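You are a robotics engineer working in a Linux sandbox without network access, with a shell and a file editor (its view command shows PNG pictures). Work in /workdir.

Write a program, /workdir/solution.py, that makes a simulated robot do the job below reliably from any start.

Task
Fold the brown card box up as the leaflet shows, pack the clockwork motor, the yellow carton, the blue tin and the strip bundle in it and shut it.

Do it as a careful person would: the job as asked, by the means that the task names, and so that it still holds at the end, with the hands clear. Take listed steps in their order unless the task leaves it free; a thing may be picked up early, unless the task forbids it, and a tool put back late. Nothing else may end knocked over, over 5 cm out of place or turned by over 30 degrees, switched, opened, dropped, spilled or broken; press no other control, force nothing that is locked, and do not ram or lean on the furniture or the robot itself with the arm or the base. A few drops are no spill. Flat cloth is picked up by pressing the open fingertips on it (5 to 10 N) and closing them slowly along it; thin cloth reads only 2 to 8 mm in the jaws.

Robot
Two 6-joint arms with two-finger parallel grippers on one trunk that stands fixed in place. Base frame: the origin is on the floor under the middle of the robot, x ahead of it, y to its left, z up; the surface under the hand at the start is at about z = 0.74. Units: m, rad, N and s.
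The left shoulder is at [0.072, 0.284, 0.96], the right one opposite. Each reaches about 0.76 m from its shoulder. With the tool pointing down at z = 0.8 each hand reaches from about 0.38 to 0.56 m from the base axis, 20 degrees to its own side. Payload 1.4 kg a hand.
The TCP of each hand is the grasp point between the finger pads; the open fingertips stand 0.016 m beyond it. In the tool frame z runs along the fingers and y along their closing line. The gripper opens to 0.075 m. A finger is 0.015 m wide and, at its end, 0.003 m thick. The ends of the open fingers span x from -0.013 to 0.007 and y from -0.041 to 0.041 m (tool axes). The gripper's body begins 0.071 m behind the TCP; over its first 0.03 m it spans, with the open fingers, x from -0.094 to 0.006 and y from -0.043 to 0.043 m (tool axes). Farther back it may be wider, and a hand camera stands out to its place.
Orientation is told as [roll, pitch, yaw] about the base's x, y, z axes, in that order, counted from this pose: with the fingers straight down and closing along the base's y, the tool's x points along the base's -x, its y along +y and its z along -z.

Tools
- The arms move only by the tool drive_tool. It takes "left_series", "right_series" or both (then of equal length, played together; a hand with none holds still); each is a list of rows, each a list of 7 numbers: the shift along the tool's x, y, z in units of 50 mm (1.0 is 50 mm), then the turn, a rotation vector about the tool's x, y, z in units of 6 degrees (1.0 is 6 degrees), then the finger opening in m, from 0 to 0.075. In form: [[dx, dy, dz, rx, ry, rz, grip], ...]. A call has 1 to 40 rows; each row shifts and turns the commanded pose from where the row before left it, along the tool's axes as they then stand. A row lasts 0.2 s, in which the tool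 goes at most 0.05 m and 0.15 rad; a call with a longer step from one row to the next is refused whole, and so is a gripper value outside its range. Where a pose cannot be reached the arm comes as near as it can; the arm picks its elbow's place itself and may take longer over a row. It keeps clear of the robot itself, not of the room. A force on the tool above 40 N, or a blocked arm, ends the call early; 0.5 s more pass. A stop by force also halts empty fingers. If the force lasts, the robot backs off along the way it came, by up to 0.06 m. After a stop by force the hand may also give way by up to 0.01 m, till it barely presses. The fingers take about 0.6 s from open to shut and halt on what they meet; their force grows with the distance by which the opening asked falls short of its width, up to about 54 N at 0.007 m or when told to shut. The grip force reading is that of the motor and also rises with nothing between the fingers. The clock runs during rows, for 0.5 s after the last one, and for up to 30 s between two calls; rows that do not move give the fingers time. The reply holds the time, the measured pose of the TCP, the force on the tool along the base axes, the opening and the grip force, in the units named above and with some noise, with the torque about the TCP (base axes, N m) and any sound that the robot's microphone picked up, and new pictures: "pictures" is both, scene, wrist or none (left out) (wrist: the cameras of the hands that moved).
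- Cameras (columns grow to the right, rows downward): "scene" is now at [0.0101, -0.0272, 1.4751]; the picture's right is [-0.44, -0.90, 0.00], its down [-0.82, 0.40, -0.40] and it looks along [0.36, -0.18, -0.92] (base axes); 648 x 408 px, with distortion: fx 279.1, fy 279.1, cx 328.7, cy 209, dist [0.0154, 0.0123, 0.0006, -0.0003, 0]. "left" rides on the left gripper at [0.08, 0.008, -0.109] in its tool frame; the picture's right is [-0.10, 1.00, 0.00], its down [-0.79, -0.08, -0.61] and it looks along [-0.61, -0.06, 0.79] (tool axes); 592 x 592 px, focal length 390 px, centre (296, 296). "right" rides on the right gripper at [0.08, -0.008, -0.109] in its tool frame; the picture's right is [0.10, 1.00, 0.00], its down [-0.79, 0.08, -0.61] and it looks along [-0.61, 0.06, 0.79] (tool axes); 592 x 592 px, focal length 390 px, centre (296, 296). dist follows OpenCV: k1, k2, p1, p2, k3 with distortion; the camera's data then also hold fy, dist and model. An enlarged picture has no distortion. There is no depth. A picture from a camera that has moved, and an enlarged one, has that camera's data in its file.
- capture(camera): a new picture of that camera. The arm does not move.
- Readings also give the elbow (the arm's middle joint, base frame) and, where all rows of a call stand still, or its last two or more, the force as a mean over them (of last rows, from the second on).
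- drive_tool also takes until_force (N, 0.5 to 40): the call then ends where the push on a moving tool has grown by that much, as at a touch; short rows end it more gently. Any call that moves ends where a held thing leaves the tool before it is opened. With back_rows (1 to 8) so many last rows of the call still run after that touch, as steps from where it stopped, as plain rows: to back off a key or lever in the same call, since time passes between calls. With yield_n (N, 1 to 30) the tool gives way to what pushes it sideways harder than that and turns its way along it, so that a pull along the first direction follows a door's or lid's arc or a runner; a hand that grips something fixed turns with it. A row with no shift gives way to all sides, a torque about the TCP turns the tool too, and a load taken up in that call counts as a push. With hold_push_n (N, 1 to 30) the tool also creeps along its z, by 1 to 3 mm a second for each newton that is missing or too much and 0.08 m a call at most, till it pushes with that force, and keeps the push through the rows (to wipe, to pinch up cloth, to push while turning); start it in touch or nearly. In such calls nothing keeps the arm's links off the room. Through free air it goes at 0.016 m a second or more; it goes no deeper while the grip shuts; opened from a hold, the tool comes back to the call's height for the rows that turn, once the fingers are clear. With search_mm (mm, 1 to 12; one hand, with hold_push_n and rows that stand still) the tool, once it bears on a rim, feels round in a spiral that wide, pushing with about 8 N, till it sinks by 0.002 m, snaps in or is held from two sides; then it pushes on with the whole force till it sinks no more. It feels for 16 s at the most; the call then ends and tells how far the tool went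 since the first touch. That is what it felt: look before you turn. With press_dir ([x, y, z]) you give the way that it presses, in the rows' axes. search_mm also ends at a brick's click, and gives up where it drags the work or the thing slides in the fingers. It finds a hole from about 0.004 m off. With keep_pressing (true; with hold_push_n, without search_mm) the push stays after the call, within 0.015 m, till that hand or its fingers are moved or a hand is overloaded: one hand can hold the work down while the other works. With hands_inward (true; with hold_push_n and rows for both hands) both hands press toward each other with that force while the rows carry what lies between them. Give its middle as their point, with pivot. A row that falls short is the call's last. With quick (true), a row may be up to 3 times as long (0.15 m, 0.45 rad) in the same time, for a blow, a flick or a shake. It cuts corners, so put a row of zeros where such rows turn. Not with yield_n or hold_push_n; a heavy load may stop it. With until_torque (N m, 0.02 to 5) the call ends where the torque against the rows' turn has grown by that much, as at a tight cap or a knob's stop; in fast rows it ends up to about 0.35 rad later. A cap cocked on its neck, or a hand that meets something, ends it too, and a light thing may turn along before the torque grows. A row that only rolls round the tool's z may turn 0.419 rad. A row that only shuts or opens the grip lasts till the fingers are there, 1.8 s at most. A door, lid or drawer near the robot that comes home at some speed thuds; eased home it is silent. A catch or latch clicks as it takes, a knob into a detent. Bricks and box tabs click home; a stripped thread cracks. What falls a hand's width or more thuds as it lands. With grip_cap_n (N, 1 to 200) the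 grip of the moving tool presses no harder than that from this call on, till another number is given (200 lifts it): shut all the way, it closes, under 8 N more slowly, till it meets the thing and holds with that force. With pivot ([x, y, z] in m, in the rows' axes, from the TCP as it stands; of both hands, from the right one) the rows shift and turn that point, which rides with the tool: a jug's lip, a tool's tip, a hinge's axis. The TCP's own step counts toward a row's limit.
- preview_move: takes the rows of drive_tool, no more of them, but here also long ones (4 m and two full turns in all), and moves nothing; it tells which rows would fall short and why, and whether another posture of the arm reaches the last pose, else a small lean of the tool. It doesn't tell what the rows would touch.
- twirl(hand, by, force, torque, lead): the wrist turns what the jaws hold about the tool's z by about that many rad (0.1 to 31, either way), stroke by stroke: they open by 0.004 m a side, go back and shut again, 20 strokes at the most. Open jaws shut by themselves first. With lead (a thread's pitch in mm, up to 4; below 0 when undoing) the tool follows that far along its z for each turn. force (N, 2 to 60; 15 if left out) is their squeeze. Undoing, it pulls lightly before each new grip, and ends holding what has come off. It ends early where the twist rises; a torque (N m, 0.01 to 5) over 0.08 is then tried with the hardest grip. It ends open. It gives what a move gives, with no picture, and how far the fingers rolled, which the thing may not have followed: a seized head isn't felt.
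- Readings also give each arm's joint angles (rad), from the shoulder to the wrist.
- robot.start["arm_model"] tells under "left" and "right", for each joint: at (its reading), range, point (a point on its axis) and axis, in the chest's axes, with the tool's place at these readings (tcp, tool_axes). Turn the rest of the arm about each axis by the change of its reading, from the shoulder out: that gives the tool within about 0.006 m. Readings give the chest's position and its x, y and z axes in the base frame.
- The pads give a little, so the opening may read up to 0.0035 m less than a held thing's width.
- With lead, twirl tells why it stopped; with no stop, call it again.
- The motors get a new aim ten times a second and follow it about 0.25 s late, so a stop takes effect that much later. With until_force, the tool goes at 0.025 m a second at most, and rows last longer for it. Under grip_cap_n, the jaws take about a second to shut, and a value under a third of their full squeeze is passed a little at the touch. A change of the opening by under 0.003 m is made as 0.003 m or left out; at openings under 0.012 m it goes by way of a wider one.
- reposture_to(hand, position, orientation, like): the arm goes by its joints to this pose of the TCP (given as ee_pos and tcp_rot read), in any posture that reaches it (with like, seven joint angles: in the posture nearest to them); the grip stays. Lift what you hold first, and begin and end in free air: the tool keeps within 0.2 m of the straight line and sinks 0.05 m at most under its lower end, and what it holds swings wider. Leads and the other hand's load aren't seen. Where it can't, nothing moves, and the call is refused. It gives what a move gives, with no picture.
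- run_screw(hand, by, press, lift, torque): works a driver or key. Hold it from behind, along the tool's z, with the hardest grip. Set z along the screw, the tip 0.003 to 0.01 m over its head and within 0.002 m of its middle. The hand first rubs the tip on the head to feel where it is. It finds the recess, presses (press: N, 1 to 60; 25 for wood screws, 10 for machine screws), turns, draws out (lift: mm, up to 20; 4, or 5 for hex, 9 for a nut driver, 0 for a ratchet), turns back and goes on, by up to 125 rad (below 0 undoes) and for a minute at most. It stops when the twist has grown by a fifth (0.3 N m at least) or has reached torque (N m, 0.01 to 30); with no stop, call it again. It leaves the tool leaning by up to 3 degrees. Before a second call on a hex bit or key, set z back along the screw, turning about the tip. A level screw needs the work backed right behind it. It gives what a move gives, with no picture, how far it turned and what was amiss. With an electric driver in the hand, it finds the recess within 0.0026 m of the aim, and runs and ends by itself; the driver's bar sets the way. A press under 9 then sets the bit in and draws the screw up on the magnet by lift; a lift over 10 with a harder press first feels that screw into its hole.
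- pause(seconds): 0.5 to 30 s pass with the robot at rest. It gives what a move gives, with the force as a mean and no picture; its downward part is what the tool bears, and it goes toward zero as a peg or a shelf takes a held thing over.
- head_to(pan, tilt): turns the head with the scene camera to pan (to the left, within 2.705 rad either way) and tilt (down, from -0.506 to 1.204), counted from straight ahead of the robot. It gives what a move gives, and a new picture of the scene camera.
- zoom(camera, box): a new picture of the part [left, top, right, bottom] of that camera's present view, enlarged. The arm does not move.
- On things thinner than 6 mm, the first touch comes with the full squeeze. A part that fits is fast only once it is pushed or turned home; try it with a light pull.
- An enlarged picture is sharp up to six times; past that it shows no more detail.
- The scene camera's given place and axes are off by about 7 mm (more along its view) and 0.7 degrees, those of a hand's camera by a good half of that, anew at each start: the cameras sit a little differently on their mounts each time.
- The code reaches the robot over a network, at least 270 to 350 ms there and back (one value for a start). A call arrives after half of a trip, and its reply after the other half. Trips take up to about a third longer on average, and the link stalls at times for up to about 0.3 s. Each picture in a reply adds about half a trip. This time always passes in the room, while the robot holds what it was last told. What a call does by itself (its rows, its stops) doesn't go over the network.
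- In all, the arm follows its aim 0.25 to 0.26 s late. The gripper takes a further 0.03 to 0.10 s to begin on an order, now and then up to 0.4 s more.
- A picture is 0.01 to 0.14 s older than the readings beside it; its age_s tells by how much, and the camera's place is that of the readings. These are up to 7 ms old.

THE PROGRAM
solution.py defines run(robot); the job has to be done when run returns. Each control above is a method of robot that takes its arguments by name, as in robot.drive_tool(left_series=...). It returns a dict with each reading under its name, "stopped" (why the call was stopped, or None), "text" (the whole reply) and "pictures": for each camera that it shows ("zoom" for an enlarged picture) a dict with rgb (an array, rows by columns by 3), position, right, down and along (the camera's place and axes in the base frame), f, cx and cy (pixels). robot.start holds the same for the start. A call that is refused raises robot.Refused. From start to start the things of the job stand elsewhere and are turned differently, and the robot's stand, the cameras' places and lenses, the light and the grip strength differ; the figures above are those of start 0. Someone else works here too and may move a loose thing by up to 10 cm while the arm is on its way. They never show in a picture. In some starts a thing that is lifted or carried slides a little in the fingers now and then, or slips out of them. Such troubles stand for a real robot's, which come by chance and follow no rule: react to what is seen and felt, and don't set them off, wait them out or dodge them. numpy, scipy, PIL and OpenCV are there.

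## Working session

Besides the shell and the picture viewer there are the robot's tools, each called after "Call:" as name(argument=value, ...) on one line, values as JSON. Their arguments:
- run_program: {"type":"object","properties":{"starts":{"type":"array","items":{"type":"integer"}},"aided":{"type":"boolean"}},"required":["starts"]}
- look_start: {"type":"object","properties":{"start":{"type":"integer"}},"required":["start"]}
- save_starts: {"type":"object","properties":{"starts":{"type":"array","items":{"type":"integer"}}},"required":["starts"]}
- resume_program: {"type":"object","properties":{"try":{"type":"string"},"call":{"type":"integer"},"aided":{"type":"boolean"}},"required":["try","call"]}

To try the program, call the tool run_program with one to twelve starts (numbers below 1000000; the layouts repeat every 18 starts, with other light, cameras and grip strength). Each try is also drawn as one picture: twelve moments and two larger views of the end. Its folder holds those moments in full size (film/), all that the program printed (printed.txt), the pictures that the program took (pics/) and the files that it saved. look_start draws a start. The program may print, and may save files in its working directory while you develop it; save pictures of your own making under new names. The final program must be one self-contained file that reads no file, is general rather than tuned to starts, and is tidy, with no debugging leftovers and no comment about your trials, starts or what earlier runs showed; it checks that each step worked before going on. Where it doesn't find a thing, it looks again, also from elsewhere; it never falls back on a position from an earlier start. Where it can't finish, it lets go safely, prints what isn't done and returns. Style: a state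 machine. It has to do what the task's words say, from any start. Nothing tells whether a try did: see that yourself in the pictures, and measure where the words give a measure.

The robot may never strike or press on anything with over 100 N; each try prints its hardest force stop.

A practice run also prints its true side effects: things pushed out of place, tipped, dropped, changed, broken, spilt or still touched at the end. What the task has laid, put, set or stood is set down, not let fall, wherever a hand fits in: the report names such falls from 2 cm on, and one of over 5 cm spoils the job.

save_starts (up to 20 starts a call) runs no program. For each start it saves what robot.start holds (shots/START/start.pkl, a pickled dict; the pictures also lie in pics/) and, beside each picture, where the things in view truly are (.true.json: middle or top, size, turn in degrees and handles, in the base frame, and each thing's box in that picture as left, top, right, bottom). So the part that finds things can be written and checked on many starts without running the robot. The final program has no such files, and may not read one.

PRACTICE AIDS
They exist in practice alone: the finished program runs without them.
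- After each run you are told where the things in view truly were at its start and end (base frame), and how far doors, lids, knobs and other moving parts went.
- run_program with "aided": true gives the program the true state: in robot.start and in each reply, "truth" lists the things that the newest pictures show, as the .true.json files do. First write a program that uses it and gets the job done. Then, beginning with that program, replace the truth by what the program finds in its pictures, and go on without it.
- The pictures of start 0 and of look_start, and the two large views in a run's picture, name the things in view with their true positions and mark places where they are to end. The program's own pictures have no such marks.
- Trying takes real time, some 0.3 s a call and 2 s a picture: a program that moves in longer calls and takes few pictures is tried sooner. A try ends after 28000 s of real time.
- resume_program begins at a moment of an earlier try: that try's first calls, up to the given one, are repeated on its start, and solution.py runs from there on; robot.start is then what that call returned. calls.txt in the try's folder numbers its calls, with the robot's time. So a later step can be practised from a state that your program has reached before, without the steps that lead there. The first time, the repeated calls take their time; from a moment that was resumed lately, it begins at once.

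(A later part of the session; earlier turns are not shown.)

```bash
cd /workdir && cat src/c_see.py src/c2_fit.py
```

```text
# ---------------------------------------------------------------- pictures


class View:
    """A picture with its camera. The rows of axes are the picture's right, its down and its line of sight."""

    def __init__(self, picture, gain):
        self.rgb = np.asarray(picture['rgb'], np.float32) * np.float32(gain)
        self.position = np.array(picture['position'], float)
        self.axes = matrix(rotvec(np.array([picture[k] for k in ('right', 'down', 'along')], float)))
        self.focal = np.array([picture['f'], picture.get('fy', picture['f'])])
        self.centre = np.array([picture['cx'], picture['cy']], float)
        self.dist = picture.get('dist')
        self.size = np.array(self.rgb.shape[1::-1])

    def moved(self, change):
        view = object.__new__(View)
        view.__dict__.update(self.__dict__, position=self.position + change[:3], axes=self.axes @ matrix(change[3:6]).T)
        return view

    def project(self, points):
        local = (points - self.position) @ self.axes.T
        xy = local[..., :2] / np.maximum(local[..., 2:], 1e-3)
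        if self.dist is not None:
            k1, k2, p1, p2, k3 = self.dist
            x, y = xy[..., 0], xy[..., 1]
            r2 = x * x + y * y
            radial = 1 + r2 * (k1 + r2 * (k2 + r2 * k3))
            xy = np.stack([x * radial + 2 * p1 * x * y + p2 * (r2 + 2 * x * x), y * radial + p1 * (r2 + 2 * y * y) + 2 * p2 * x * y], -1)
        return self.centre + self.focal * xy

    def ray(self, pixel):
        return unit(np.r_[(np.asarray(pixel) - self.centre) / self.focal, 1.0] @ self.axes)

    def shows(self, pixels, margin=3):
        return ((pixels > margin) & (pixels < self.size - margin)).all(-1)

    def sample(self, pixels):
        at = np.clip(pixels - 0.5, -9, 2000).astype(np.float32)
        return cv2.remap(self.rgb, at[..., 0], at[..., 1], cv2.INTER_LINEAR)


def white_balance(camera, picture):
    """Gains that turn grey things grey: the walls and arms for the head camera, the gripper's body for a hand's."""
    rgb = np.asarray(picture['rgb'], float)
    pixels = rgb.reshape(-1, 3)
    bright = pixels.sum(1) > np.percentile(pixels.sum(1), 75)
    grey = np.median(pixels[bright], 0) if camera == 'scene' else rgb[510:, 130:460].mean((0, 1))
    return grey.mean() / grey


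def warmth(rgb):
    """About 0.16 on the brown card, 0 on the robot and -0.1 on the table."""
    return (rgb[..., 0] - rgb[..., 2]) / (rgb.sum(-1) + 10)


def is_card(rgb):
    red, green, blue = np.moveaxis(rgb, -1, 0)
    return (warmth(rgb) > 0.09) & (warmth(rgb) < 0.27) & (green > blue + 0.25 * (red - blue)) & (green < red + 3)


def table_grid(cell, x_range=(0.05, 0.85), y_range=(-0.75, 0.7), height=0.0):
    x, y = np.meshgrid(np.arange(*x_range, cell), np.arange(*y_range, cell), indexing='ij')
    return np.stack([x, y, np.full_like(x, TABLE + height)], -1)


def find_blank(view, cell=0.006):
    """The flat blank's place, roughly, by laying its outline over the table seen from above."""
    grid = table_grid(cell, (-0.3, 1.15), (-0.8, 0.8))
    rgb = view.sample(view.project(grid))
    evidence = is_card(rgb).astype(np.float32) - (warmth(rgb) < -0.04)
    half = int(0.37 / cell)
    best = (0.0, None)
    for yaw in range(0, 360, 3):
        mask = np.zeros((2 * half + 1,) * 2, np.uint8)
        for panel in PANELS.values():
            corners = np.array(panel[3]) @ turn(Z, yaw)[:2, :2].T / 1000 / cell + half
            cv2.fillPoly(mask, [np.round(corners[:, ::-1] * 16).astype(np.int32)], 1, shift=4)
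        pattern = 2.0 * mask - cv2.dilate(mask, np.ones((7, 7), np.uint8))
        score = cv2.matchTemplate(evidence, pattern.astype(np.float32), cv2.TM_CCORR) / mask.sum()
        i, j = np.unravel_index(score.argmax(), score.shape)
        if score[i, j] > best[0]:
            best = (score[i, j], Box(*grid[i + half, j + half, :2], yaw))
    return best[1] if best[0] > 0.55 else None


def blank_outline(box):
    points = np.vstack([EDGES[name][0] for name in PANELS])
    normals = np.vstack([EDGES[name][1] for name in PANELS])
    free = ~np.any([inside(panel[3], points + 4 * normals) for panel in PANELS.values()], 0)
    return box.on('base', np.c_[points[free], np.full(free.sum(), CARD)]), np.c_[normals[free], np.zeros(free.sum())] @ box.R.T


def image_normals(view, points, outward, tangent):
    pixels = view.project(points)
    along = view.project(points + 0.001 * tangent) - pixels
    normals = along[:, ::-1] * [1, -1] / (np.linalg.norm(along, axis=1, keepdims=True) + 1e-9)
    return pixels, normals * np.sign(((view.project(points + 0.001 * outward) - pixels) * normals).sum(1, keepdims=True))


def card_rim(view, pixels, normals, reach):
    """Along each normal, the place where card gives way to table, and whether there is one."""
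    steps = np.arange(-reach - 4, reach + 10.1, 0.5)
    rgb = view.sample(pixels[:, None] + normals[:, None] * steps[:, None])
    warm = warmth(rgb)
    fall = -ndimage.gaussian_filter1d(rgb[..., 0] - rgb[..., 2], 1.5, axis=1, order=1)
    fits = (np.roll(warm, 6, 1) > 0.09) & (np.min([np.roll(warm, -k, 1) for k in (6, 10, 14, 19)], 0) < -0.035)
    score = np.where(fits & (np.abs(steps) <= reach), fall, 0)
    rows, k = np.arange(len(pixels)), np.clip(score.argmax(1), 1, len(steps) - 2)
    before, peak, after = fall[rows, k - 1], fall[rows, k], fall[rows, k + 1]
    offset = steps[k] + 0.5 * np.clip((before - after) / (2 * (before - 2 * peak + after) - 1e-9), -1, 1)
    return pixels + normals * offset[:, None], (score[rows, k] > 1.5) & view.shows(pixels)


def locate_camera(view, box, reaches, spread):
    """Shift and turn of the camera that lay the flat blank's outline on the picture, with their weight matrix."""
    points, outward = blank_outline(box)
    change = np.zeros(6)
    for reach in reaches:
        pixels, normals = image_normals(view.moved(change), points, outward, np.cross(Z, outward))
        rim, found = card_rim(view, pixels, normals, reach)
        if found.sum() < 40:
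            return None

        def misfit(x):
            return np.r_[((view.moved(x).project(points[found]) - rim[found]) * normals[found]).sum(1), x / spread]

        fit = least_squares(misfit, change, loss='cauchy', f_scale=max(reach / 5, 0.6), x_scale=0.002, max_nfev=12)
        change = fit.x
    if np.percentile(np.abs(fit.fun), 70) > 0.8:
        return None
    return change, fit.jac[:-6].T @ fit.jac[:-6]


def finger_apexes(view):
    """Pixels of the two open fingertips in a hand camera's picture with card behind them."""
    warm = cv2.GaussianBlur(warmth(view.rgb), (0, 0), 0.8)
    apexes = []
    for left in (150, 360):
        window = warm[205:310, left:left + 90]
        finger, card = np.percentile(window[-30:], 10), np.median(window[:20])
        mask = cv2.resize(window, None, fx=4, fy=4, interpolation=cv2.INTER_CUBIC) < (finger + card) / 2
        labels, _ = ndimage.label(cv2.morphologyEx(mask.astype(np.uint8), cv2.MORPH_OPEN, np.ones((9, 9), np.uint8)))
        v, u = np.nonzero(labels == np.bincount(labels[-1], minlength=2)[1:].argmax() + 1)
        if card - finger < 0.06 or len(v) < 2000 or v.min() < 8:
            return None
        top = v < v.min() + 16
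        apexes.append((left + (u[top].mean() + 0.5) / 4, 205 + (v[top].mean() + 0.5) / 4))
    return np.array(apexes)


def is_table(rgb):
    red, green, blue = np.moveaxis(rgb, -1, 0)
    return (warmth(rgb) < -0.045) & (green > red + 0.3 * (blue - red))


def table_extent(view, box, cell=0.005):
    """The table's near edge (x) and its left end (y), as far as the picture shows them."""
    grid = table_grid(cell, y_range=(-0.9, 0.9))
    blue = cv2.morphologyEx(is_table(view.sample(view.project(grid))).astype(np.uint8), cv2.MORPH_OPEN, np.ones((5, 5), np.uint8))
    labels, _ = ndimage.label(blue)
    seen = grid[(np.bincount(labels.ravel()) > 300)[labels] & (labels > 0)]
    return np.percentile(seen[:, 0], 0.5), max(np.percentile(seen[:, 1], 99.9), box.origin[1] + 0.35)


# ---------------------------------------------------------------- measuring the box

SLABS = {name: np.array([(x, y, z) for x, y in panel[3] if y > -199 for z in (0, CARD)]) for name, panel in PANELS.items()}
FLUTES = {name: (np.c_[points, np.full(len(points), CARD / 2)][abs(normals[:, 0]) > 0.5], normals[abs(normals[:, 0]) > 0.5] @ np.eye(2, 3))
          for name, (points, normals) in EDGES.items()}


def shape_of(angles):
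    """The panels' corners, and points and normals of the cut edges that show their flutes, in the box's axes (m)."""
    box = Box(0, 0, 0, angles)
    corners, points, normals = [], [], []
    for name in PANELS:
        R, shift = box.frame(name)
        corners.append(SLABS[name] @ R.T / 1000 + shift)
        points.append(FLUTES[name][0] @ R.T / 1000 + shift)
        normals.append(FLUTES[name][1] @ R.T)
    return np.vstack(corners), np.cumsum([len(c) for c in corners])[:-1], np.vstack(points), np.vstack(normals)


class Sight:
    """What one picture says about the box: where card is, where it is not, and where cut edges are."""

    def __init__(self, view, hidden):
        self.view = view
        self.scale = view.focal[0] / np.linalg.norm(view.position - [0.4, 0, TABLE]) / 1000
        rgb = cv2.GaussianBlur(view.rgb, (0, 0), 0.7)
        closed = cv2.morphologyEx(rgb, cv2.MORPH_CLOSE, np.ones((int(2.5 * self.scale) * 2 + 3,) * 2, np.uint8))
        near_card = is_card(closed)
        dark = (1 - rgb.sum(-1) / (closed.sum(-1) + 1)) * near_card
        table = is_table(rgb)
        self.fill = np.where(is_card(rgb) | (dark > 0.3) & ~table, 1.0, np.where(table, -1.0, np.where(hidden, 0.0, -0.4))).astype(np.float32)
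        self.cut = cv2.GaussianBlur(np.clip(dark - 0.1, 0, 0.4).astype(np.float32), (0, 0), 1.6 * self.scale)

    def covered(self, shape, pose):
        pixels = self.view.project(shape[0] @ turn(Z, pose[2]).T + [*pose[:2], 0])
        mask = np.zeros(self.fill.shape, np.uint8)
        for corners in np.split(np.clip(np.round((pixels - 0.5) * 16), -1e5, 1e5).astype(np.int32), shape[1]):
            cv2.fillConvexPoly(mask, cv2.convexHull(corners), 1, shift=4)
        return mask

    def score(self, shape, pose):
        """How well a box of this shape at this pose explains the picture, in square mm."""
        R = turn(Z, pose[2])
        points = shape[2] @ R.T + [*pose[:2], 0]
        towards = self.view.position - points
        facing = np.clip(3 * (towards * (shape[3] @ R.T)).sum(1) / np.linalg.norm(towards, axis=1), 0, 1)
        at = (self.view.project(points) - 0.5).astype(np.float32)[None]
        edges = cv2.remap(self.cut, at[..., 0], at[..., 1], cv2.INTER_LINEAR)[0] @ facing
        return float(np.vdot(self.fill, self.covered(shape, pose).astype(np.float32))) / self.scale ** 2 + 80 * edges

    def misfit(self, box):
        """The share of the box's outline that lies on table, or that has card just outside it."""
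        mask = self.covered(shape_of(box.angles), box.pose)
        near, far = (np.ones((int(k * self.scale) * 2 + 1,) * 2, np.uint8) for k in (4, 10))
        inner, outer = cv2.erode(mask, near) > cv2.erode(mask, far), cv2.dilate(mask, far) > cv2.dilate(mask, near)
        return ((self.fill[inner] == -1).sum() + (self.fill[outer] == 1).sum()) / (np.abs(self.fill[inner]) == 1).sum().clip(1)

    def search(self, box, reach=0.12, spin=32):
        """The best pose on a wide grid round the one given."""
        shape, steps = shape_of(box.angles), np.arange(-reach, reach + 0.001, 0.015)
        poses = [box.pose + (dx, dy, da) for dx in steps for dy in steps for da in range(-spin, spin + 1, 8)]
        return Box(*max(poses, key=lambda pose: self.score(shape, pose)), box.angles)

    def fit(self, box, groups):
        """Settles the box's pose and some of its angles. A group gives the ranges of creases that are tried together."""
        names = [name for group in groups for name in group]
        low, high = np.array([(-9, 9), (-9, 9), (-999, 999)] + [span for group in groups for span in group.values()]).T
        first = np.r_[box.pose, [box.angles[name] for name in names]]
        units = np.r_[0.001, 0.001, 0.3, np.ones(len(names))]
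        known = {}

        def as_box(values):
            return Box(*values[:3], box.angles | dict(zip(names, values[3:])))

        def merit(values):
            key = tuple(values[3:])
            if key not in known:
                known[key] = shape_of(as_box(values).angles)
            return self.score(known[key], values[:3]) - 0.5 * np.abs((values - first) / units).sum()

        def climb(values, axes, steps):
            best = merit(values)
            for step in steps:
                while True:
                    start = values
                    for way in np.diag(units * step)[axes]:
                        for other in np.clip([values + way, values - way], low, high):
                            if (score := merit(other)) > best:
                                best, values = score, other
                    if values is start:
                        break
                    while (score := merit(other := np.clip(2 * values - start, low, high))) > best:
                        best, start, values = score, values, other
            return values

        def scan(values, group):
            axes = [3 + names.index(name) for name in group]
            grid = np.stack(np.meshgrid(*[np.arange(low[k], high[k] + 1, 2 * len(axes)) for k in axes]), -1).reshape(-1, len(axes))
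            tries = np.tile(values, (len(grid) + 1, 1))
            tries[1:, axes] = grid
            return max(tries, key=merit)

        values = climb(first, slice(None), (4,))
        for steps in ((4, 2), (2, 1, 0.5)):
            for group in groups:
                values = scan(values, group)
            values = climb(values, slice(None), steps)
        return as_box(values)
```

```bash
cd /workdir && cat src/d_arm.py src/d2_plan.py src/dev2.py src/z_dev.py
```

```text
# ---------------------------------------------------------------- arms

OPEN = 0.075
APEX = np.array([0.006, 0.0, -0.002])


class Failed(Exception):
    """A step did not work out."""


class Goal:
    """A true fingertip pose, the opening, and the force with which the hand is to push there."""

    def __init__(self, p, R, grip=0.0, force=(0, 0, 0)):
        self.p, self.R, self.grip, self.force = np.array(p, float), R, grip, np.array(force, float)

    def but(self, shift=(0, 0, 0), **changes):
        return Goal(**(dict(p=self.p + shift, R=self.R, grip=self.grip, force=self.force) | changes))

    def toward(self, other, t):
        return Goal(self.p + t * (other.p - self.p), matrix(t * rotvec(other.R @ self.R.T)) @ self.R,
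                    self.grip + t * (other.grip - self.grip), self.force + t * (other.force - self.force))


class Arm:
    """Turns true poses into commands, and readings into true poses, with the arm's measured faults."""

    def __init__(self, hand, reply):
        self.hand = hand
        self.offset = np.zeros(6)
        self.mount = np.zeros(6)
        self.bias = np.zeros(3)
        self.rebase(reply)

    def reading(self, reply):
        R = Rot.from_euler('xyz', reply[self.hand + '_tcp_rot']).as_matrix() @ DOWN
        return np.array(reply[self.hand + '_ee_pos']) + TIP * R[:, 2], R

    def rebase(self, reply):
        self.command = self.reading(reply)
        self.update(reply)
        self.goal = Goal(self.p, self.R, self.opening)

    def update(self, reply):
        self.q = ik(self.hand, *self.reading(reply))[0]
        self.opening = reply[self.hand + '_opening']
        torque = STIFFNESS * (ik(self.hand, *self.command)[0] - self.q)
        self.sag = FLEX * (holding_torque(self.hand, self.q) + torque)
        self.p, self.R = fk(self.hand, self.q + self.offset - self.sag)[:2]
        self.p -= self.bias
        self.force = np.linalg.lstsq(jacobian(self.hand, self.q)[:3].T / [[4], [4], [4], [1], [1], [1]], torque / [4, 4, 4, 1, 1, 1], rcond=None)[0]

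    def joints_for(self, goal):
        q = ik(self.hand, goal.p + self.bias, goal.R)[0]
        torque = jacobian(self.hand, q)[:3].T @ goal.force
        return q - self.offset + FLEX * (holding_torque(self.hand, q) + torque) + torque / STIFFNESS

    def command_for(self, goal):
        return fk(self.hand, self.joints_for(goal))[:2]

    def room(self, goal):
        return min(ik(self.hand, goal.p, goal.R)[1], ik(self.hand, *self.command_for(goal))[1])

    def row(self, goal):
        (p0, R0), (p1, R1) = self.command, self.command_for(goal)
        self.command, self.goal = (p1, R1), goal
        shift = R0.T @ (p1 - TIP * R1[:, 2] - p0 + TIP * R0[:, 2])
        return [*map(float, shift / 0.05), *map(float, rotvec(R0.T @ R1) / np.radians(6)), float(np.clip(goal.grip, 0, OPEN))]

    def camera_change(self, view, q, sag, offset, mount):
        """Shift and turn from where a hand camera is read to be to where it truly is."""
        (p0, R0), (p1, R1) = fk(self.hand, q)[:2], fk(self.hand, q + offset - sag)[:2]
        position = p1 + R1 @ (mount[:3] + matrix(mount[3:]) @ R0.T @ (view.position - p0))
        return np.r_[position - view.position, rotvec(R1 @ matrix(mount[3:]) @ R0.T)]

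    def true_view(self, view):
        return view.moved(self.camera_change(view, self.q, self.sag, self.offset, self.mount))

    def measure_mount(self, view):
        """Finds the camera's place against the open fingertips that it sees."""
        apexes = finger_apexes(view)
        if apexes is None:
            return None
        p, R = fk(self.hand, self.q)[:2]
        rays = np.array([view.ray(apex) @ R for apex in apexes])
        depth = np.linalg.lstsq(np.c_[-rays[0], rays[1]], [0, self.opening + 0.0026, 0], rcond=None)[0]
        error = APEX - (view.position - p) @ R - depth @ rays / 2
        return error if np.abs(error).max() < 0.012 else None


class Rig:
    """Both arms and the cameras."""

    def __init__(self, robot):
        self.robot = robot
        self.reply = robot.start
        self.arms = {hand: Arm(hand, robot.start) for hand in HANDS}
        self.gain = {camera: white_balance(camera, picture) for camera, picture in robot.start['pictures'].items()}
        self.scene = View(robot.start['pictures']['scene'], self.gain['scene'])
        self.scene_change = np.zeros(6)
        self.edge, self.wall, self.leaflet = 0.2, 0.38, 0.52

    def rows_needed(self, hand, a, b, pace, spin):
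        (p0, R0), (p1, R1) = self.arms[hand].command_for(a), self.arms[hand].command_for(b)
        return max(np.linalg.norm(p1 - p0) / pace, np.linalg.norm(rotvec(R0.T @ R1)) / spin)

    def plan(self, tracks, pace, spin):
        now = {hand: self.arms[hand].goal for hand in tracks}
        rows = {hand: [] for hand in tracks}
        for k in range(max(map(len, tracks.values()))):
            then = {hand: track[min(k, len(track) - 1)] or now[hand] for hand, track in tracks.items()}
            count = int(max(self.rows_needed(hand, now[hand], then[hand], pace, spin) for hand in tracks)) + 1
            for hand in tracks:
                rows[hand] += [now[hand].toward(then[hand], (i + 1) / count) for i in range(count)]
            now = then
        return rows

    def move(self, tracks, pace=0.035, spin=0.11, rest=0, carrying=False, **options):
        """Plays each hand's list of goals (None: stay), in step with the other's; pace and spin are per row."""
        rows = {hand: goals + goals[-1:] * rest for hand, goals in self.plan(tracks, pace, spin).items()}
        restarts = 0
        while any(rows.values()):
            series = {hand + '_series': [self.arms[hand].row(goal) for goal in goals[:40]] for hand, goals in rows.items()}
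            last = max(map(len, rows.values())) <= 40
            self.reply = self.robot.drive_tool(**series, **{key: value for key, value in options.items() if key != 'pictures' or last})
            stop = self.reply['stopped'] or ('out of reach' if 'out of reach' in self.reply['text'] else None)
            if stop is None:
                for arm in self.arms.values():
                    arm.update(self.reply)
                    if np.linalg.norm(arm.force + self.reply[arm.hand + '_ft_force']) > 14: log('ODD', arm.hand, arm.force, self.reply[arm.hand + '_ft_force'])
                rows = {hand: goals[40:] for hand, goals in rows.items()}
                continue
            log('CUT', stop, [l for l in self.reply['text'].split('\n') if 'reach' in l])
            wanted = {hand: [arm.goal] for hand, arm in self.arms.items()}
            for arm in self.arms.values():
                arm.rebase(self.reply)
            row = re.search(r'row (\d+)', stop)
            restarts += 1
            if carrying or 'left the tool' not in stop or row is None or restarts > 4:
                raise Failed('a move was cut short: ' + stop)
            rows = self.plan(wanted | {hand: goals[int(row[1]) - 1:] for hand, goals in rows.items()}, pace, spin)

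    def touch_down(self, goals, others={}):
        """Lowers fingertips on to the surface that their goals lie on, and learns how far their heights are off."""
        self.move({hand: [goal.but(shift=(0, 0, -0.006), force=(0, 0, -1.5))] for hand, goal in goals.items()} | others, pace=0.012, rest=1)
        for hand, goal in goals.items():
            arm = self.arms[hand]
            error = np.clip(arm.p[2] - goal.p[2], -0.006, 0.009)
            arm.bias[2] += error
            arm.goal = arm.goal.but(shift=(0, 0, -error))
            arm.update(self.reply)
            log('   touch', hand, round(error * 1000, 1), round(arm.bias[2] * 1000, 1), arm.force)

    def hand_view(self, hand):
        picture = self.reply['pictures'].get(hand) or self.robot.capture(camera=hand)['pictures'][hand]
        return View(picture, self.gain[hand])

    def aim_head(self, pan, tilt):
        self.scene = View(self.robot.head_to(pan=pan, tilt=tilt)['pictures']['scene'], self.gain['scene'])
        return self.scene

    def close_view(self, points, margin=8):
        """The head camera's enlarged picture round some points."""
        pixels = self.scene.moved(self.scene_change).project(np.asarray(points))
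        low, high = np.maximum(pixels.min(0) - margin, 0), np.minimum(pixels.max(0) + margin, self.scene.size)
        picture = self.robot.zoom(camera='scene', box=[int(v) for v in (*low, *high)])['pictures']['zoom']
        return View(picture, self.gain['scene']).moved(self.scene_change)


def calibrate(rig, box, shots):
    """Fits the blank's place and the faults of arms and cameras to the places found for the cameras."""
    guess = box.pose

    def misfit(x):
        centre, spin = box.origin + [x[0], x[1], 0], rot(Z, x[2])
        parts = [x[3:6] / 0.005, x[6:9] / 0.008]
        for i in range(2):
            parts += [x[9 + 9 * i:15 + 9 * i] / [0.01, 0.01, 0.025, 0.03, 0.03, 0.04], x[15 + 9 * i:18 + 9 * i] / 0.005]
        for hand, view, q, sag, found, weight in shots:
            if hand is None:
                change = x[3:9]
            else:
                arm, own = rig.arms[hand], x[9 + 9 * HANDS.index(hand):][:9]
                change = arm.camera_change(view, q, sag, own[:6], np.r_[arm.mount[:3], own[6:]])
            position = box.origin + spin.T @ (view.position + change[:3] - centre)
            parts.append(weight @ np.r_[position - view.position - found[:3], rotvec(spin.T @ matrix(change[3:]) @ matrix(found[3:]).T)])
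        return np.concatenate(parts)

    fit = least_squares(misfit, np.zeros(27), loss='soft_l1', f_scale=2.0, x_scale=0.005, max_nfev=20)
    x = fit.x
    rig.scene_change = x[3:9]
    for i, hand in enumerate(HANDS):
        arm = rig.arms[hand]
        arm.offset, arm.mount[3:] = x[9 + 9 * i:15 + 9 * i], x[15 + 9 * i:18 + 9 * i]
        arm.goal = Goal(*fk(hand, ik(hand, *arm.command)[0] + arm.offset - arm.sag)[:2], arm.goal.grip)
        arm.update(rig.reply)
    log('calibrated', np.abs(fit.fun).max().round(1), np.sqrt((fit.fun ** 2).mean()).round(2), (x[:9] * 1000).round(1), [(np.degrees(a.offset).round(1), (a.mount * 1000).round(1)) for a in rig.arms.values()])
    return Box(guess[0] + x[0], guess[1] + x[1], guess[2] + np.degrees(x[2]))


def shot(rig, hand, view, box):
    """One picture's evidence for calibrate, or None if the blank's outline is not found in it."""
    if hand is None:
        found, play = locate_camera(view, box, (20, 8, 4, 3), np.repeat([0.01, 0.015], 3)), 1e-8 * np.eye(6)
        q = sag = None
    else:
        found = locate_camera(view, box, (45, 25, 12, 6, 3, 3), np.repeat([0.012, 0.06], 3))
        q, sag = rig.arms[hand].q, rig.arms[hand].sag
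        _, _, places, axes = fk(hand, q)
        lever = np.vstack([np.cross(axes, view.position - places).T, axes.T])
        play = lever @ lever.T * 0.0025 ** 2 + 1e-7 * np.eye(6)
    if found is None:
        return None
    spread = np.linalg.inv(found[1] + np.eye(6)) + play
    return hand, view, q, sag, found[0], np.linalg.cholesky(np.linalg.inv(spread)).T


# ---------------------------------------------------------------- choosing poses


def panel_points(name, step=14.0):
    corners = np.array(PANELS[name][3], float)
    grid = np.stack(np.meshgrid(*[np.arange(a + 3, b, step) for a, b in zip(corners.min(0), corners.max(0))]), -1).reshape(-1, 2)
    points = np.vstack([grid[inside(corners, grid)], EDGES[name][0][::2]])
    return np.c_[points, np.full(len(points), CARD / 2)]


POINTS = {name: panel_points(name) for name in PANELS}


def raised_card(*boxes):
    points = np.vstack([box.on(name, POINTS[name]) for box in boxes for name in PANELS])
    return points[points[:, 2] > TABLE + 0.015]


def links(rig, hand, goals):
    """Capsules of an arm at its goals, both where it is told to go and where it comes to lie."""
    arm = rig.arms[hand]
    postures = [(arm.joints_for(goal), goal.grip) for goal in goals]
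    postures += [(ik(hand, goal.p, goal.R)[0], goal.grip) for goal in goals if goal.force.any()]
    return np.vstack([capsules(hand, *posture) for posture in postures])


def room(rig, hand, goals, other=None, card=None, fingers=False):
    """The least room (m) that an arm has at these goals: to its joints' ends, the robot, the room, the other arm and the card."""
    arm = rig.arms[hand]
    least = np.inf
    for goal in goals:
        told, (lies, play) = arm.joints_for(goal), ik(hand, goal.p, goal.R)
        least = min(least, 0.15 * min(play, (told - Q_LOW).min(), (Q_HIGH - told).min(), told[2] - FORE_BEND - 0.15))
        if least < -0.02:
            return least
        told, lies = capsules(hand, told, goal.grip), capsules(hand, lies, goal.grip)
        middles, radii = beads(lies[2:-4])
        least = min(least, body_clearance(told), body_clearance(lies), (middles[:, 2] - radii).min() - TABLE - 0.01,
                    rig.wall - (middles[:, 1] + radii).max(), leaflet_clearance(rig, *beads(lies[2:])))
        if other is not None:
            least = min(least, clearance(np.vstack([told, lies]), other) - 0.015)
        if card is not None and len(card):
            middles, radii = beads(lies[2:] if fingers else lies[2:-4])
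            least = min(least, (cdist(middles, card).min(1) - radii).min())
    return least


def leaflet_clearance(rig, middles, radii):
    return (rig.leaflet + 0.25 * (middles[:, 2] - TABLE) - middles[:, 0] - radii).min()


def choose(room_of, *ranges, enough=0.02):
    """Settings, one from each range, that leave enough room or else the most; a range lists its values by preference."""
    picks = [0] * len(ranges)
    known = {}

    def merit(picks):
        key = tuple(picks)
        if key not in known:
            known[key] = min(room_of(*[values[k] for values, k in zip(ranges, picks)]), enough) - 0.0004 * sum(picks)
        return known[key]

    while True:
        near = [picks[:i] + [k] + picks[i + 1:] for i, values in enumerate(ranges) for k in range(len(values))]
        best = max(near, key=merit)
        if merit(best) <= merit(picks) and merit(picks) < enough / 2:
            best = max([list(map(int, row)) for row in np.random.default_rng(len(known)).integers(list(map(len, ranges)), size=(60, len(ranges)))], key=merit)
        if merit(best) <= merit(picks):
            log('   choose', [values[k] for values, k in zip(ranges, picks)], round(merit(picks) * 1000), len(known))
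            return [values[k] for values, k in zip(ranges, picks)]
        picks = best


def other_hand(hand):
    return HANDS[1 - HANDS.index(hand)]


def finger(box, hand, point, lean=25, pitch=0, yaw=90, grip=0.0, force=(0, 0, 0), pad=None):
    """A goal in the box's axes for the shut fingertips, or for the tip of the finger on the side that pad points to.

    The hand leans to its own side, pitches away from the robot, and has its camera toward the robot at yaw 0."""
    s = SIDE[hand]
    R = box.tool(-s * yaw, s * lean, pitch)
    p = box.at(*point) - 0.005 * np.clip(-5 * R[2, 0], -1, 1) * R[:, 0]
    if pad is not None:
        p -= np.sign(R[:, 1] @ box.R @ pad) * grip / 2 * R[:, 1]
    return Goal(p, R, grip, box.R @ np.array(force, float))


def holder(rig, hand, box, xs, ys, force, work, boxes):
    """A pose in which a hand presses the card down, clear of the other hand's work and of the raised card."""
    other, card = links(rig, other_hand(hand), work), raised_card(*boxes)

    def goal(x, y, *turns):
        return finger(box, hand, (x, y, CARD), *turns, force=force)

    return goal(*choose(lambda *settings: room(rig, hand, [goal(*settings)], other, card, True),
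                        xs, ys, (25, 15, 35, 5, 45), (0, 10, -10, 20, -20, 30), (90, 70, 110, 50, 130)))


BLADE = np.array([(6 - t * (13 + 0.75 * h), s * (3 + 0.123 * h), -h) for h in range(0, 80, 5) for t in (0, 0.25, 0.5, 0.75, 1) for s in (1, -1)])


def first_touch(box, name, spot, R):
    """Where the shut fingers, with their tips at a spot of the flat blank, reach deepest into a panel's outer face (mm)."""
    M, shift = box.frame(name)
    local = np.vstack([(box.on(name, (*spot, 0)) + BLADE @ R.T / 1000 - shift) @ M * 1000, (*spot, 0)])
    local = local[inside(PANELS[name][3], local)]
    return local[local[:, 2].argmax()]


def against(box, name, spot, R, force=0.0, gap=0.0):
    """A goal for the shut fingers to lie against a panel's outer face."""
    inward = box.frame(name)[0][:, 2]
    return Goal(box.on(name, (*spot, -first_touch(box, name, spot, R)[2] - gap)), R, 0.0, inward * force)


def attitude(box, hand, lean=25, pitch=0, yaw=90):
    """Tool axes: the hand leans to its own side, pitches away from the robot, and has its camera toward the robot at yaw 0."""
    return box.tool(-SIDE[hand] * yaw, SIDE[hand] * lean, pitch)


import pickle, time
_log = open('log.txt', 'w', buffering=1)
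np.set_printoptions(precision=1, suppress=True, linewidth=200)
def log(*a): print(*a, file=_log)
NAMES = {'left side': 'far', 'right side': 'near', 'left front ear': 'far front ear', 'right front ear': 'near front ear', 'front wall': 'front', 'wall top': 'top', 'inner wall': 'inner',
         'left back ear': 'far back ear', 'right back ear': 'near back ear', 'back wall': 'back', 'lid': 'lid', 'left lid wing': 'far wing', 'right lid wing': 'near wing', 'lid flap': 'flap'}
SHORT = {'far': 'FS', 'near': 'NS', 'far front ear': 'FFE', 'near front ear': 'NFE', 'front': 'FW', 'top': 'WT', 'inner': 'IW', 'far back ear': 'FBE', 'near back ear': 'NBE', 'back': 'BW', 'lid': 'LID', 'far wing': 'FWG', 'near wing': 'NWG', 'flap': 'FL'}
def true_box(r):
    T = {t['name']: t for t in r.get('truth', [])}
    if 'brown card box' not in T: return None
    b = T['brown card box']; yaw = b['yaw'] % 360
    ang = {v: T['brown card box ' + k]['now'] for k, v in NAMES.items() if 'brown card box ' + k in T}
    P = [(np.array(PANELS[v][1]), np.array(T['brown card box ' + k]['pivot'][:2]) * 1000) for k, v in NAMES.items() if 'brown card box ' + k in T and PANELS[v][0] == 'base']
    B = Box(*b['centre'][:2], yaw, ang); B.tilt = b['tilt']; B.z = b['centre'][2]; B.seen = set(ang); B.T = T
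    if len(P) > 1 and b['tilt'] == 0:
        a = np.array([p[0] for p in P] + [(0, 0)], float); w = np.array([p[1] for p in P] + [np.array(b['centre'][:2]) * 1000])
        a0, w0 = a - a.mean(0), w - w.mean(0)
        y2 = np.degrees(np.arctan2((a0[:, 0] * w0[:, 1] - a0[:, 1] * w0[:, 0]).sum(), (a0 * w0).sum())) % 360
        y2 = np.clip(y2, yaw - .5, yaw + .5); c = (w.mean(0) - turn(Z, y2)[:2, :2] @ a.mean(0)) / 1000
        B.__init__(*c, y2, ang)
    return B
def show(rig, B, hands=HANDS, tag=''):
    f = lambda v: ' '.join('%.0f' % x for x in v)
    r = rig.reply; out = ['%.0f%s' % (r['t'], tag and ' ' + tag)]
    for h in hands:
        a = rig.arms[h]
        out.append('%s[%s]e[%s]F[%s]%s' % (h[0], f(B.local(a.p)), f((a.p - a.goal.p) @ B.R * 1000), f(a.force @ B.R), 'o%.1f' % (a.opening * 1000) if a.opening > 0.0005 else ''))
    T = truth(rig)
    if T: out += ['| %s %.0f%s' % (f(B.local(T.origin)[:2]), (T.pose[2] - B.pose[2] + 180) % 360 - 180, '/%.0f' % T.tilt if T.tilt else '')] + ['%s%.0f' % (SHORT[k], T.angles[k]) for k in SHORT if abs(T.angles[k]) > 1.5]
    log(*out)
    for line in r['text'].split('\n'):
        if line.strip() and not any(line.startswith(k) for k in ['t:', 'left_', 'right_', 'chest', 'head pan', 'left joints allow', 'right joints allow', 'stops so far']): log('   #', line[:150])
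CN = 'upper elbow fore j4 j5 j6 rail1 rail2 stalk cam f f f f'.split()
_plan = Rig.plan
def _checked(self, tracks, pace, spin):
    rows = _plan(self, tracks, pace, spin)
    for h, G in rows.items():
        m = [self.arms[h].room(g) for g in G]; k = int(np.argmin(m))
        if m[k] < 0.01: log('   !! ik', h, k, len(G), np.array2string(self.arms[h].joints_for(G[k]), precision=2), round(m[k], 2))
        m = [body_clearance(capsules(h, self.arms[h].joints_for(g), g.grip)) for g in G]; k = int(np.argmin(m))
        if m[k] < 0: log('   !! body', h, k, len(G), round(m[k], 3))
        m = [(lambda c: (np.minimum(c[:, 2], c[:, 5]) - c[:, 6]).min() - TABLE)(capsules(h, ik(h, g.p, g.R)[0], g.grip)[2:10]) for g in G]; k = int(np.argmin(m))
        if m[k] < 0.02: log('   !! low', h, k, len(G), round(m[k], 3))
    n = len(G); at = lambda h, k: rows[h][k] if h in rows else self.arms[h].goal
    gs = [clearance(*[capsules(h, self.arms[h].joints_for(at(h, k)), at(h, k).grip) for h in HANDS]) for k in range(n)]
    if min(gs) < 0.005:
        k = int(np.argmin(gs)); A, C = [capsules(h, self.arms[h].joints_for(at(h, k)), at(h, k).grip) for h in HANDS]
        D = np.array([[clearance(a[None], c[None]) for c in C] for a in A]); i, j = np.unravel_index(D.argmin(), D.shape)
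        log('   !! gap', k, n, round(min(gs), 3), CN[i], CN[j])
    return rows
Rig.plan = _checked
import base64, zlib
class Counted:
    def __init__(s, robot, n=0): s._r, s.n, s.start, s.Refused = robot, n, robot.start, robot.Refused; s.truth = robot.start.get('truth', [])
    def __getattr__(s, name):
        def f(**k):
            r = getattr(s._r, name)(**k); s.n += 1
            s.truth = r.get('truth', s.truth)
            return r
        return f
def truth(rig):
    T = true_box({'truth': rig.robot.truth})
    if T is None: return None
    g = getattr(rig, 'gauge', None)
    if g is not None:
        a, b = g; R = turn(Z, b[2] - a[2])[:2, :2]
        T.__init__(*(b[:2] + R @ (T.pose[:2] - a[:2])), T.pose[2] + b[2] - a[2], T.angles)
    if hasattr(rig, 'last'):
        for k in PANELS:
            if k not in T.seen: T.angles[k] = rig.last.get(k, 0.0)
    rig.last = dict(T.angles)
    return T
def save(rig, name, **more):
    d = {k: v for k, v in rig.__dict__.items() if k not in ('robot', 'reply', 'arms', 'scene')}
    sc = dict(rig.scene.__dict__, rgb=None)
    arms = {h: dict(a.__dict__, goal=a.goal.__dict__) for h, a in rig.arms.items()}
    open('state_%s.txt' % name, 'w').write(base64.b64encode(zlib.compress(pickle.dumps((rig.robot.n, d, sc, arms, more)))).decode())
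    log('== %s call %d' % (name, rig.robot.n))
def load(robot, text):
    n, d, sc, arms, more = pickle.loads(zlib.decompress(base64.b64decode(text)))
    rig = object.__new__(Rig); rig.leaflet = 0.63; rig.__dict__.update(d, robot=Counted(robot, n), reply=robot.start, arms={}, scene=object.__new__(View)); rig.scene.__dict__.update(sc)
    for h, a in arms.items():
        rig.arms[h] = object.__new__(Arm); rig.arms[h].__dict__.update({'bias': np.zeros(3)} | a, goal=Goal(**a['goal']))
    return rig, more
def snap(rig, B, wrist=()):
    rig.close_view([B.at(x, y, z) for x in (-150, 150) for y in (-200, 300) for z in (0, 100)], 0)
    for h in wrist: rig.robot.capture(camera=h)
def snapb(rig, B):
    rig.close_view([B.at(x, y, z) for x in (-120, 120) for y in (20, 300) for z in (0, 100)], 0)
def peek(rig, B, x, y, z, r=90):
    rig.close_view([B.at(x + a, y + b, z) for a in (-r, r) for b in (-r, r)], 0)
def pad(B, x, y, z, R, grip, side, force=(0, 0, 0)):
    """goal with the pad tip of the finger lying toward box direction `side` at x,y,z"""
    s = np.sign(R[:, 1] @ B.R @ np.array(side, float))
    return Goal(B.at(x, y, z) - s * grip / 2 * R[:, 1] - 0.005 * R[:, 0], R, grip, B.R @ np.array(force, float))
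def GG(B, x, y, z, R, grip=0.0, force=(0, 0, 0)):
    return Goal(B.at(x, y, z) - 0.005 * R[:, 0], R, grip, B.R @ np.array(force, float))
cs = lambda a: (np.cos(np.radians(a)), np.sin(np.radians(a)))

def run(robot):
    import traceback
    try:
        main(robot)
    except Exception:
        log(*[l for l in traceback.format_exc().split('\n') if l.strip(' ^~')][-7:])
```

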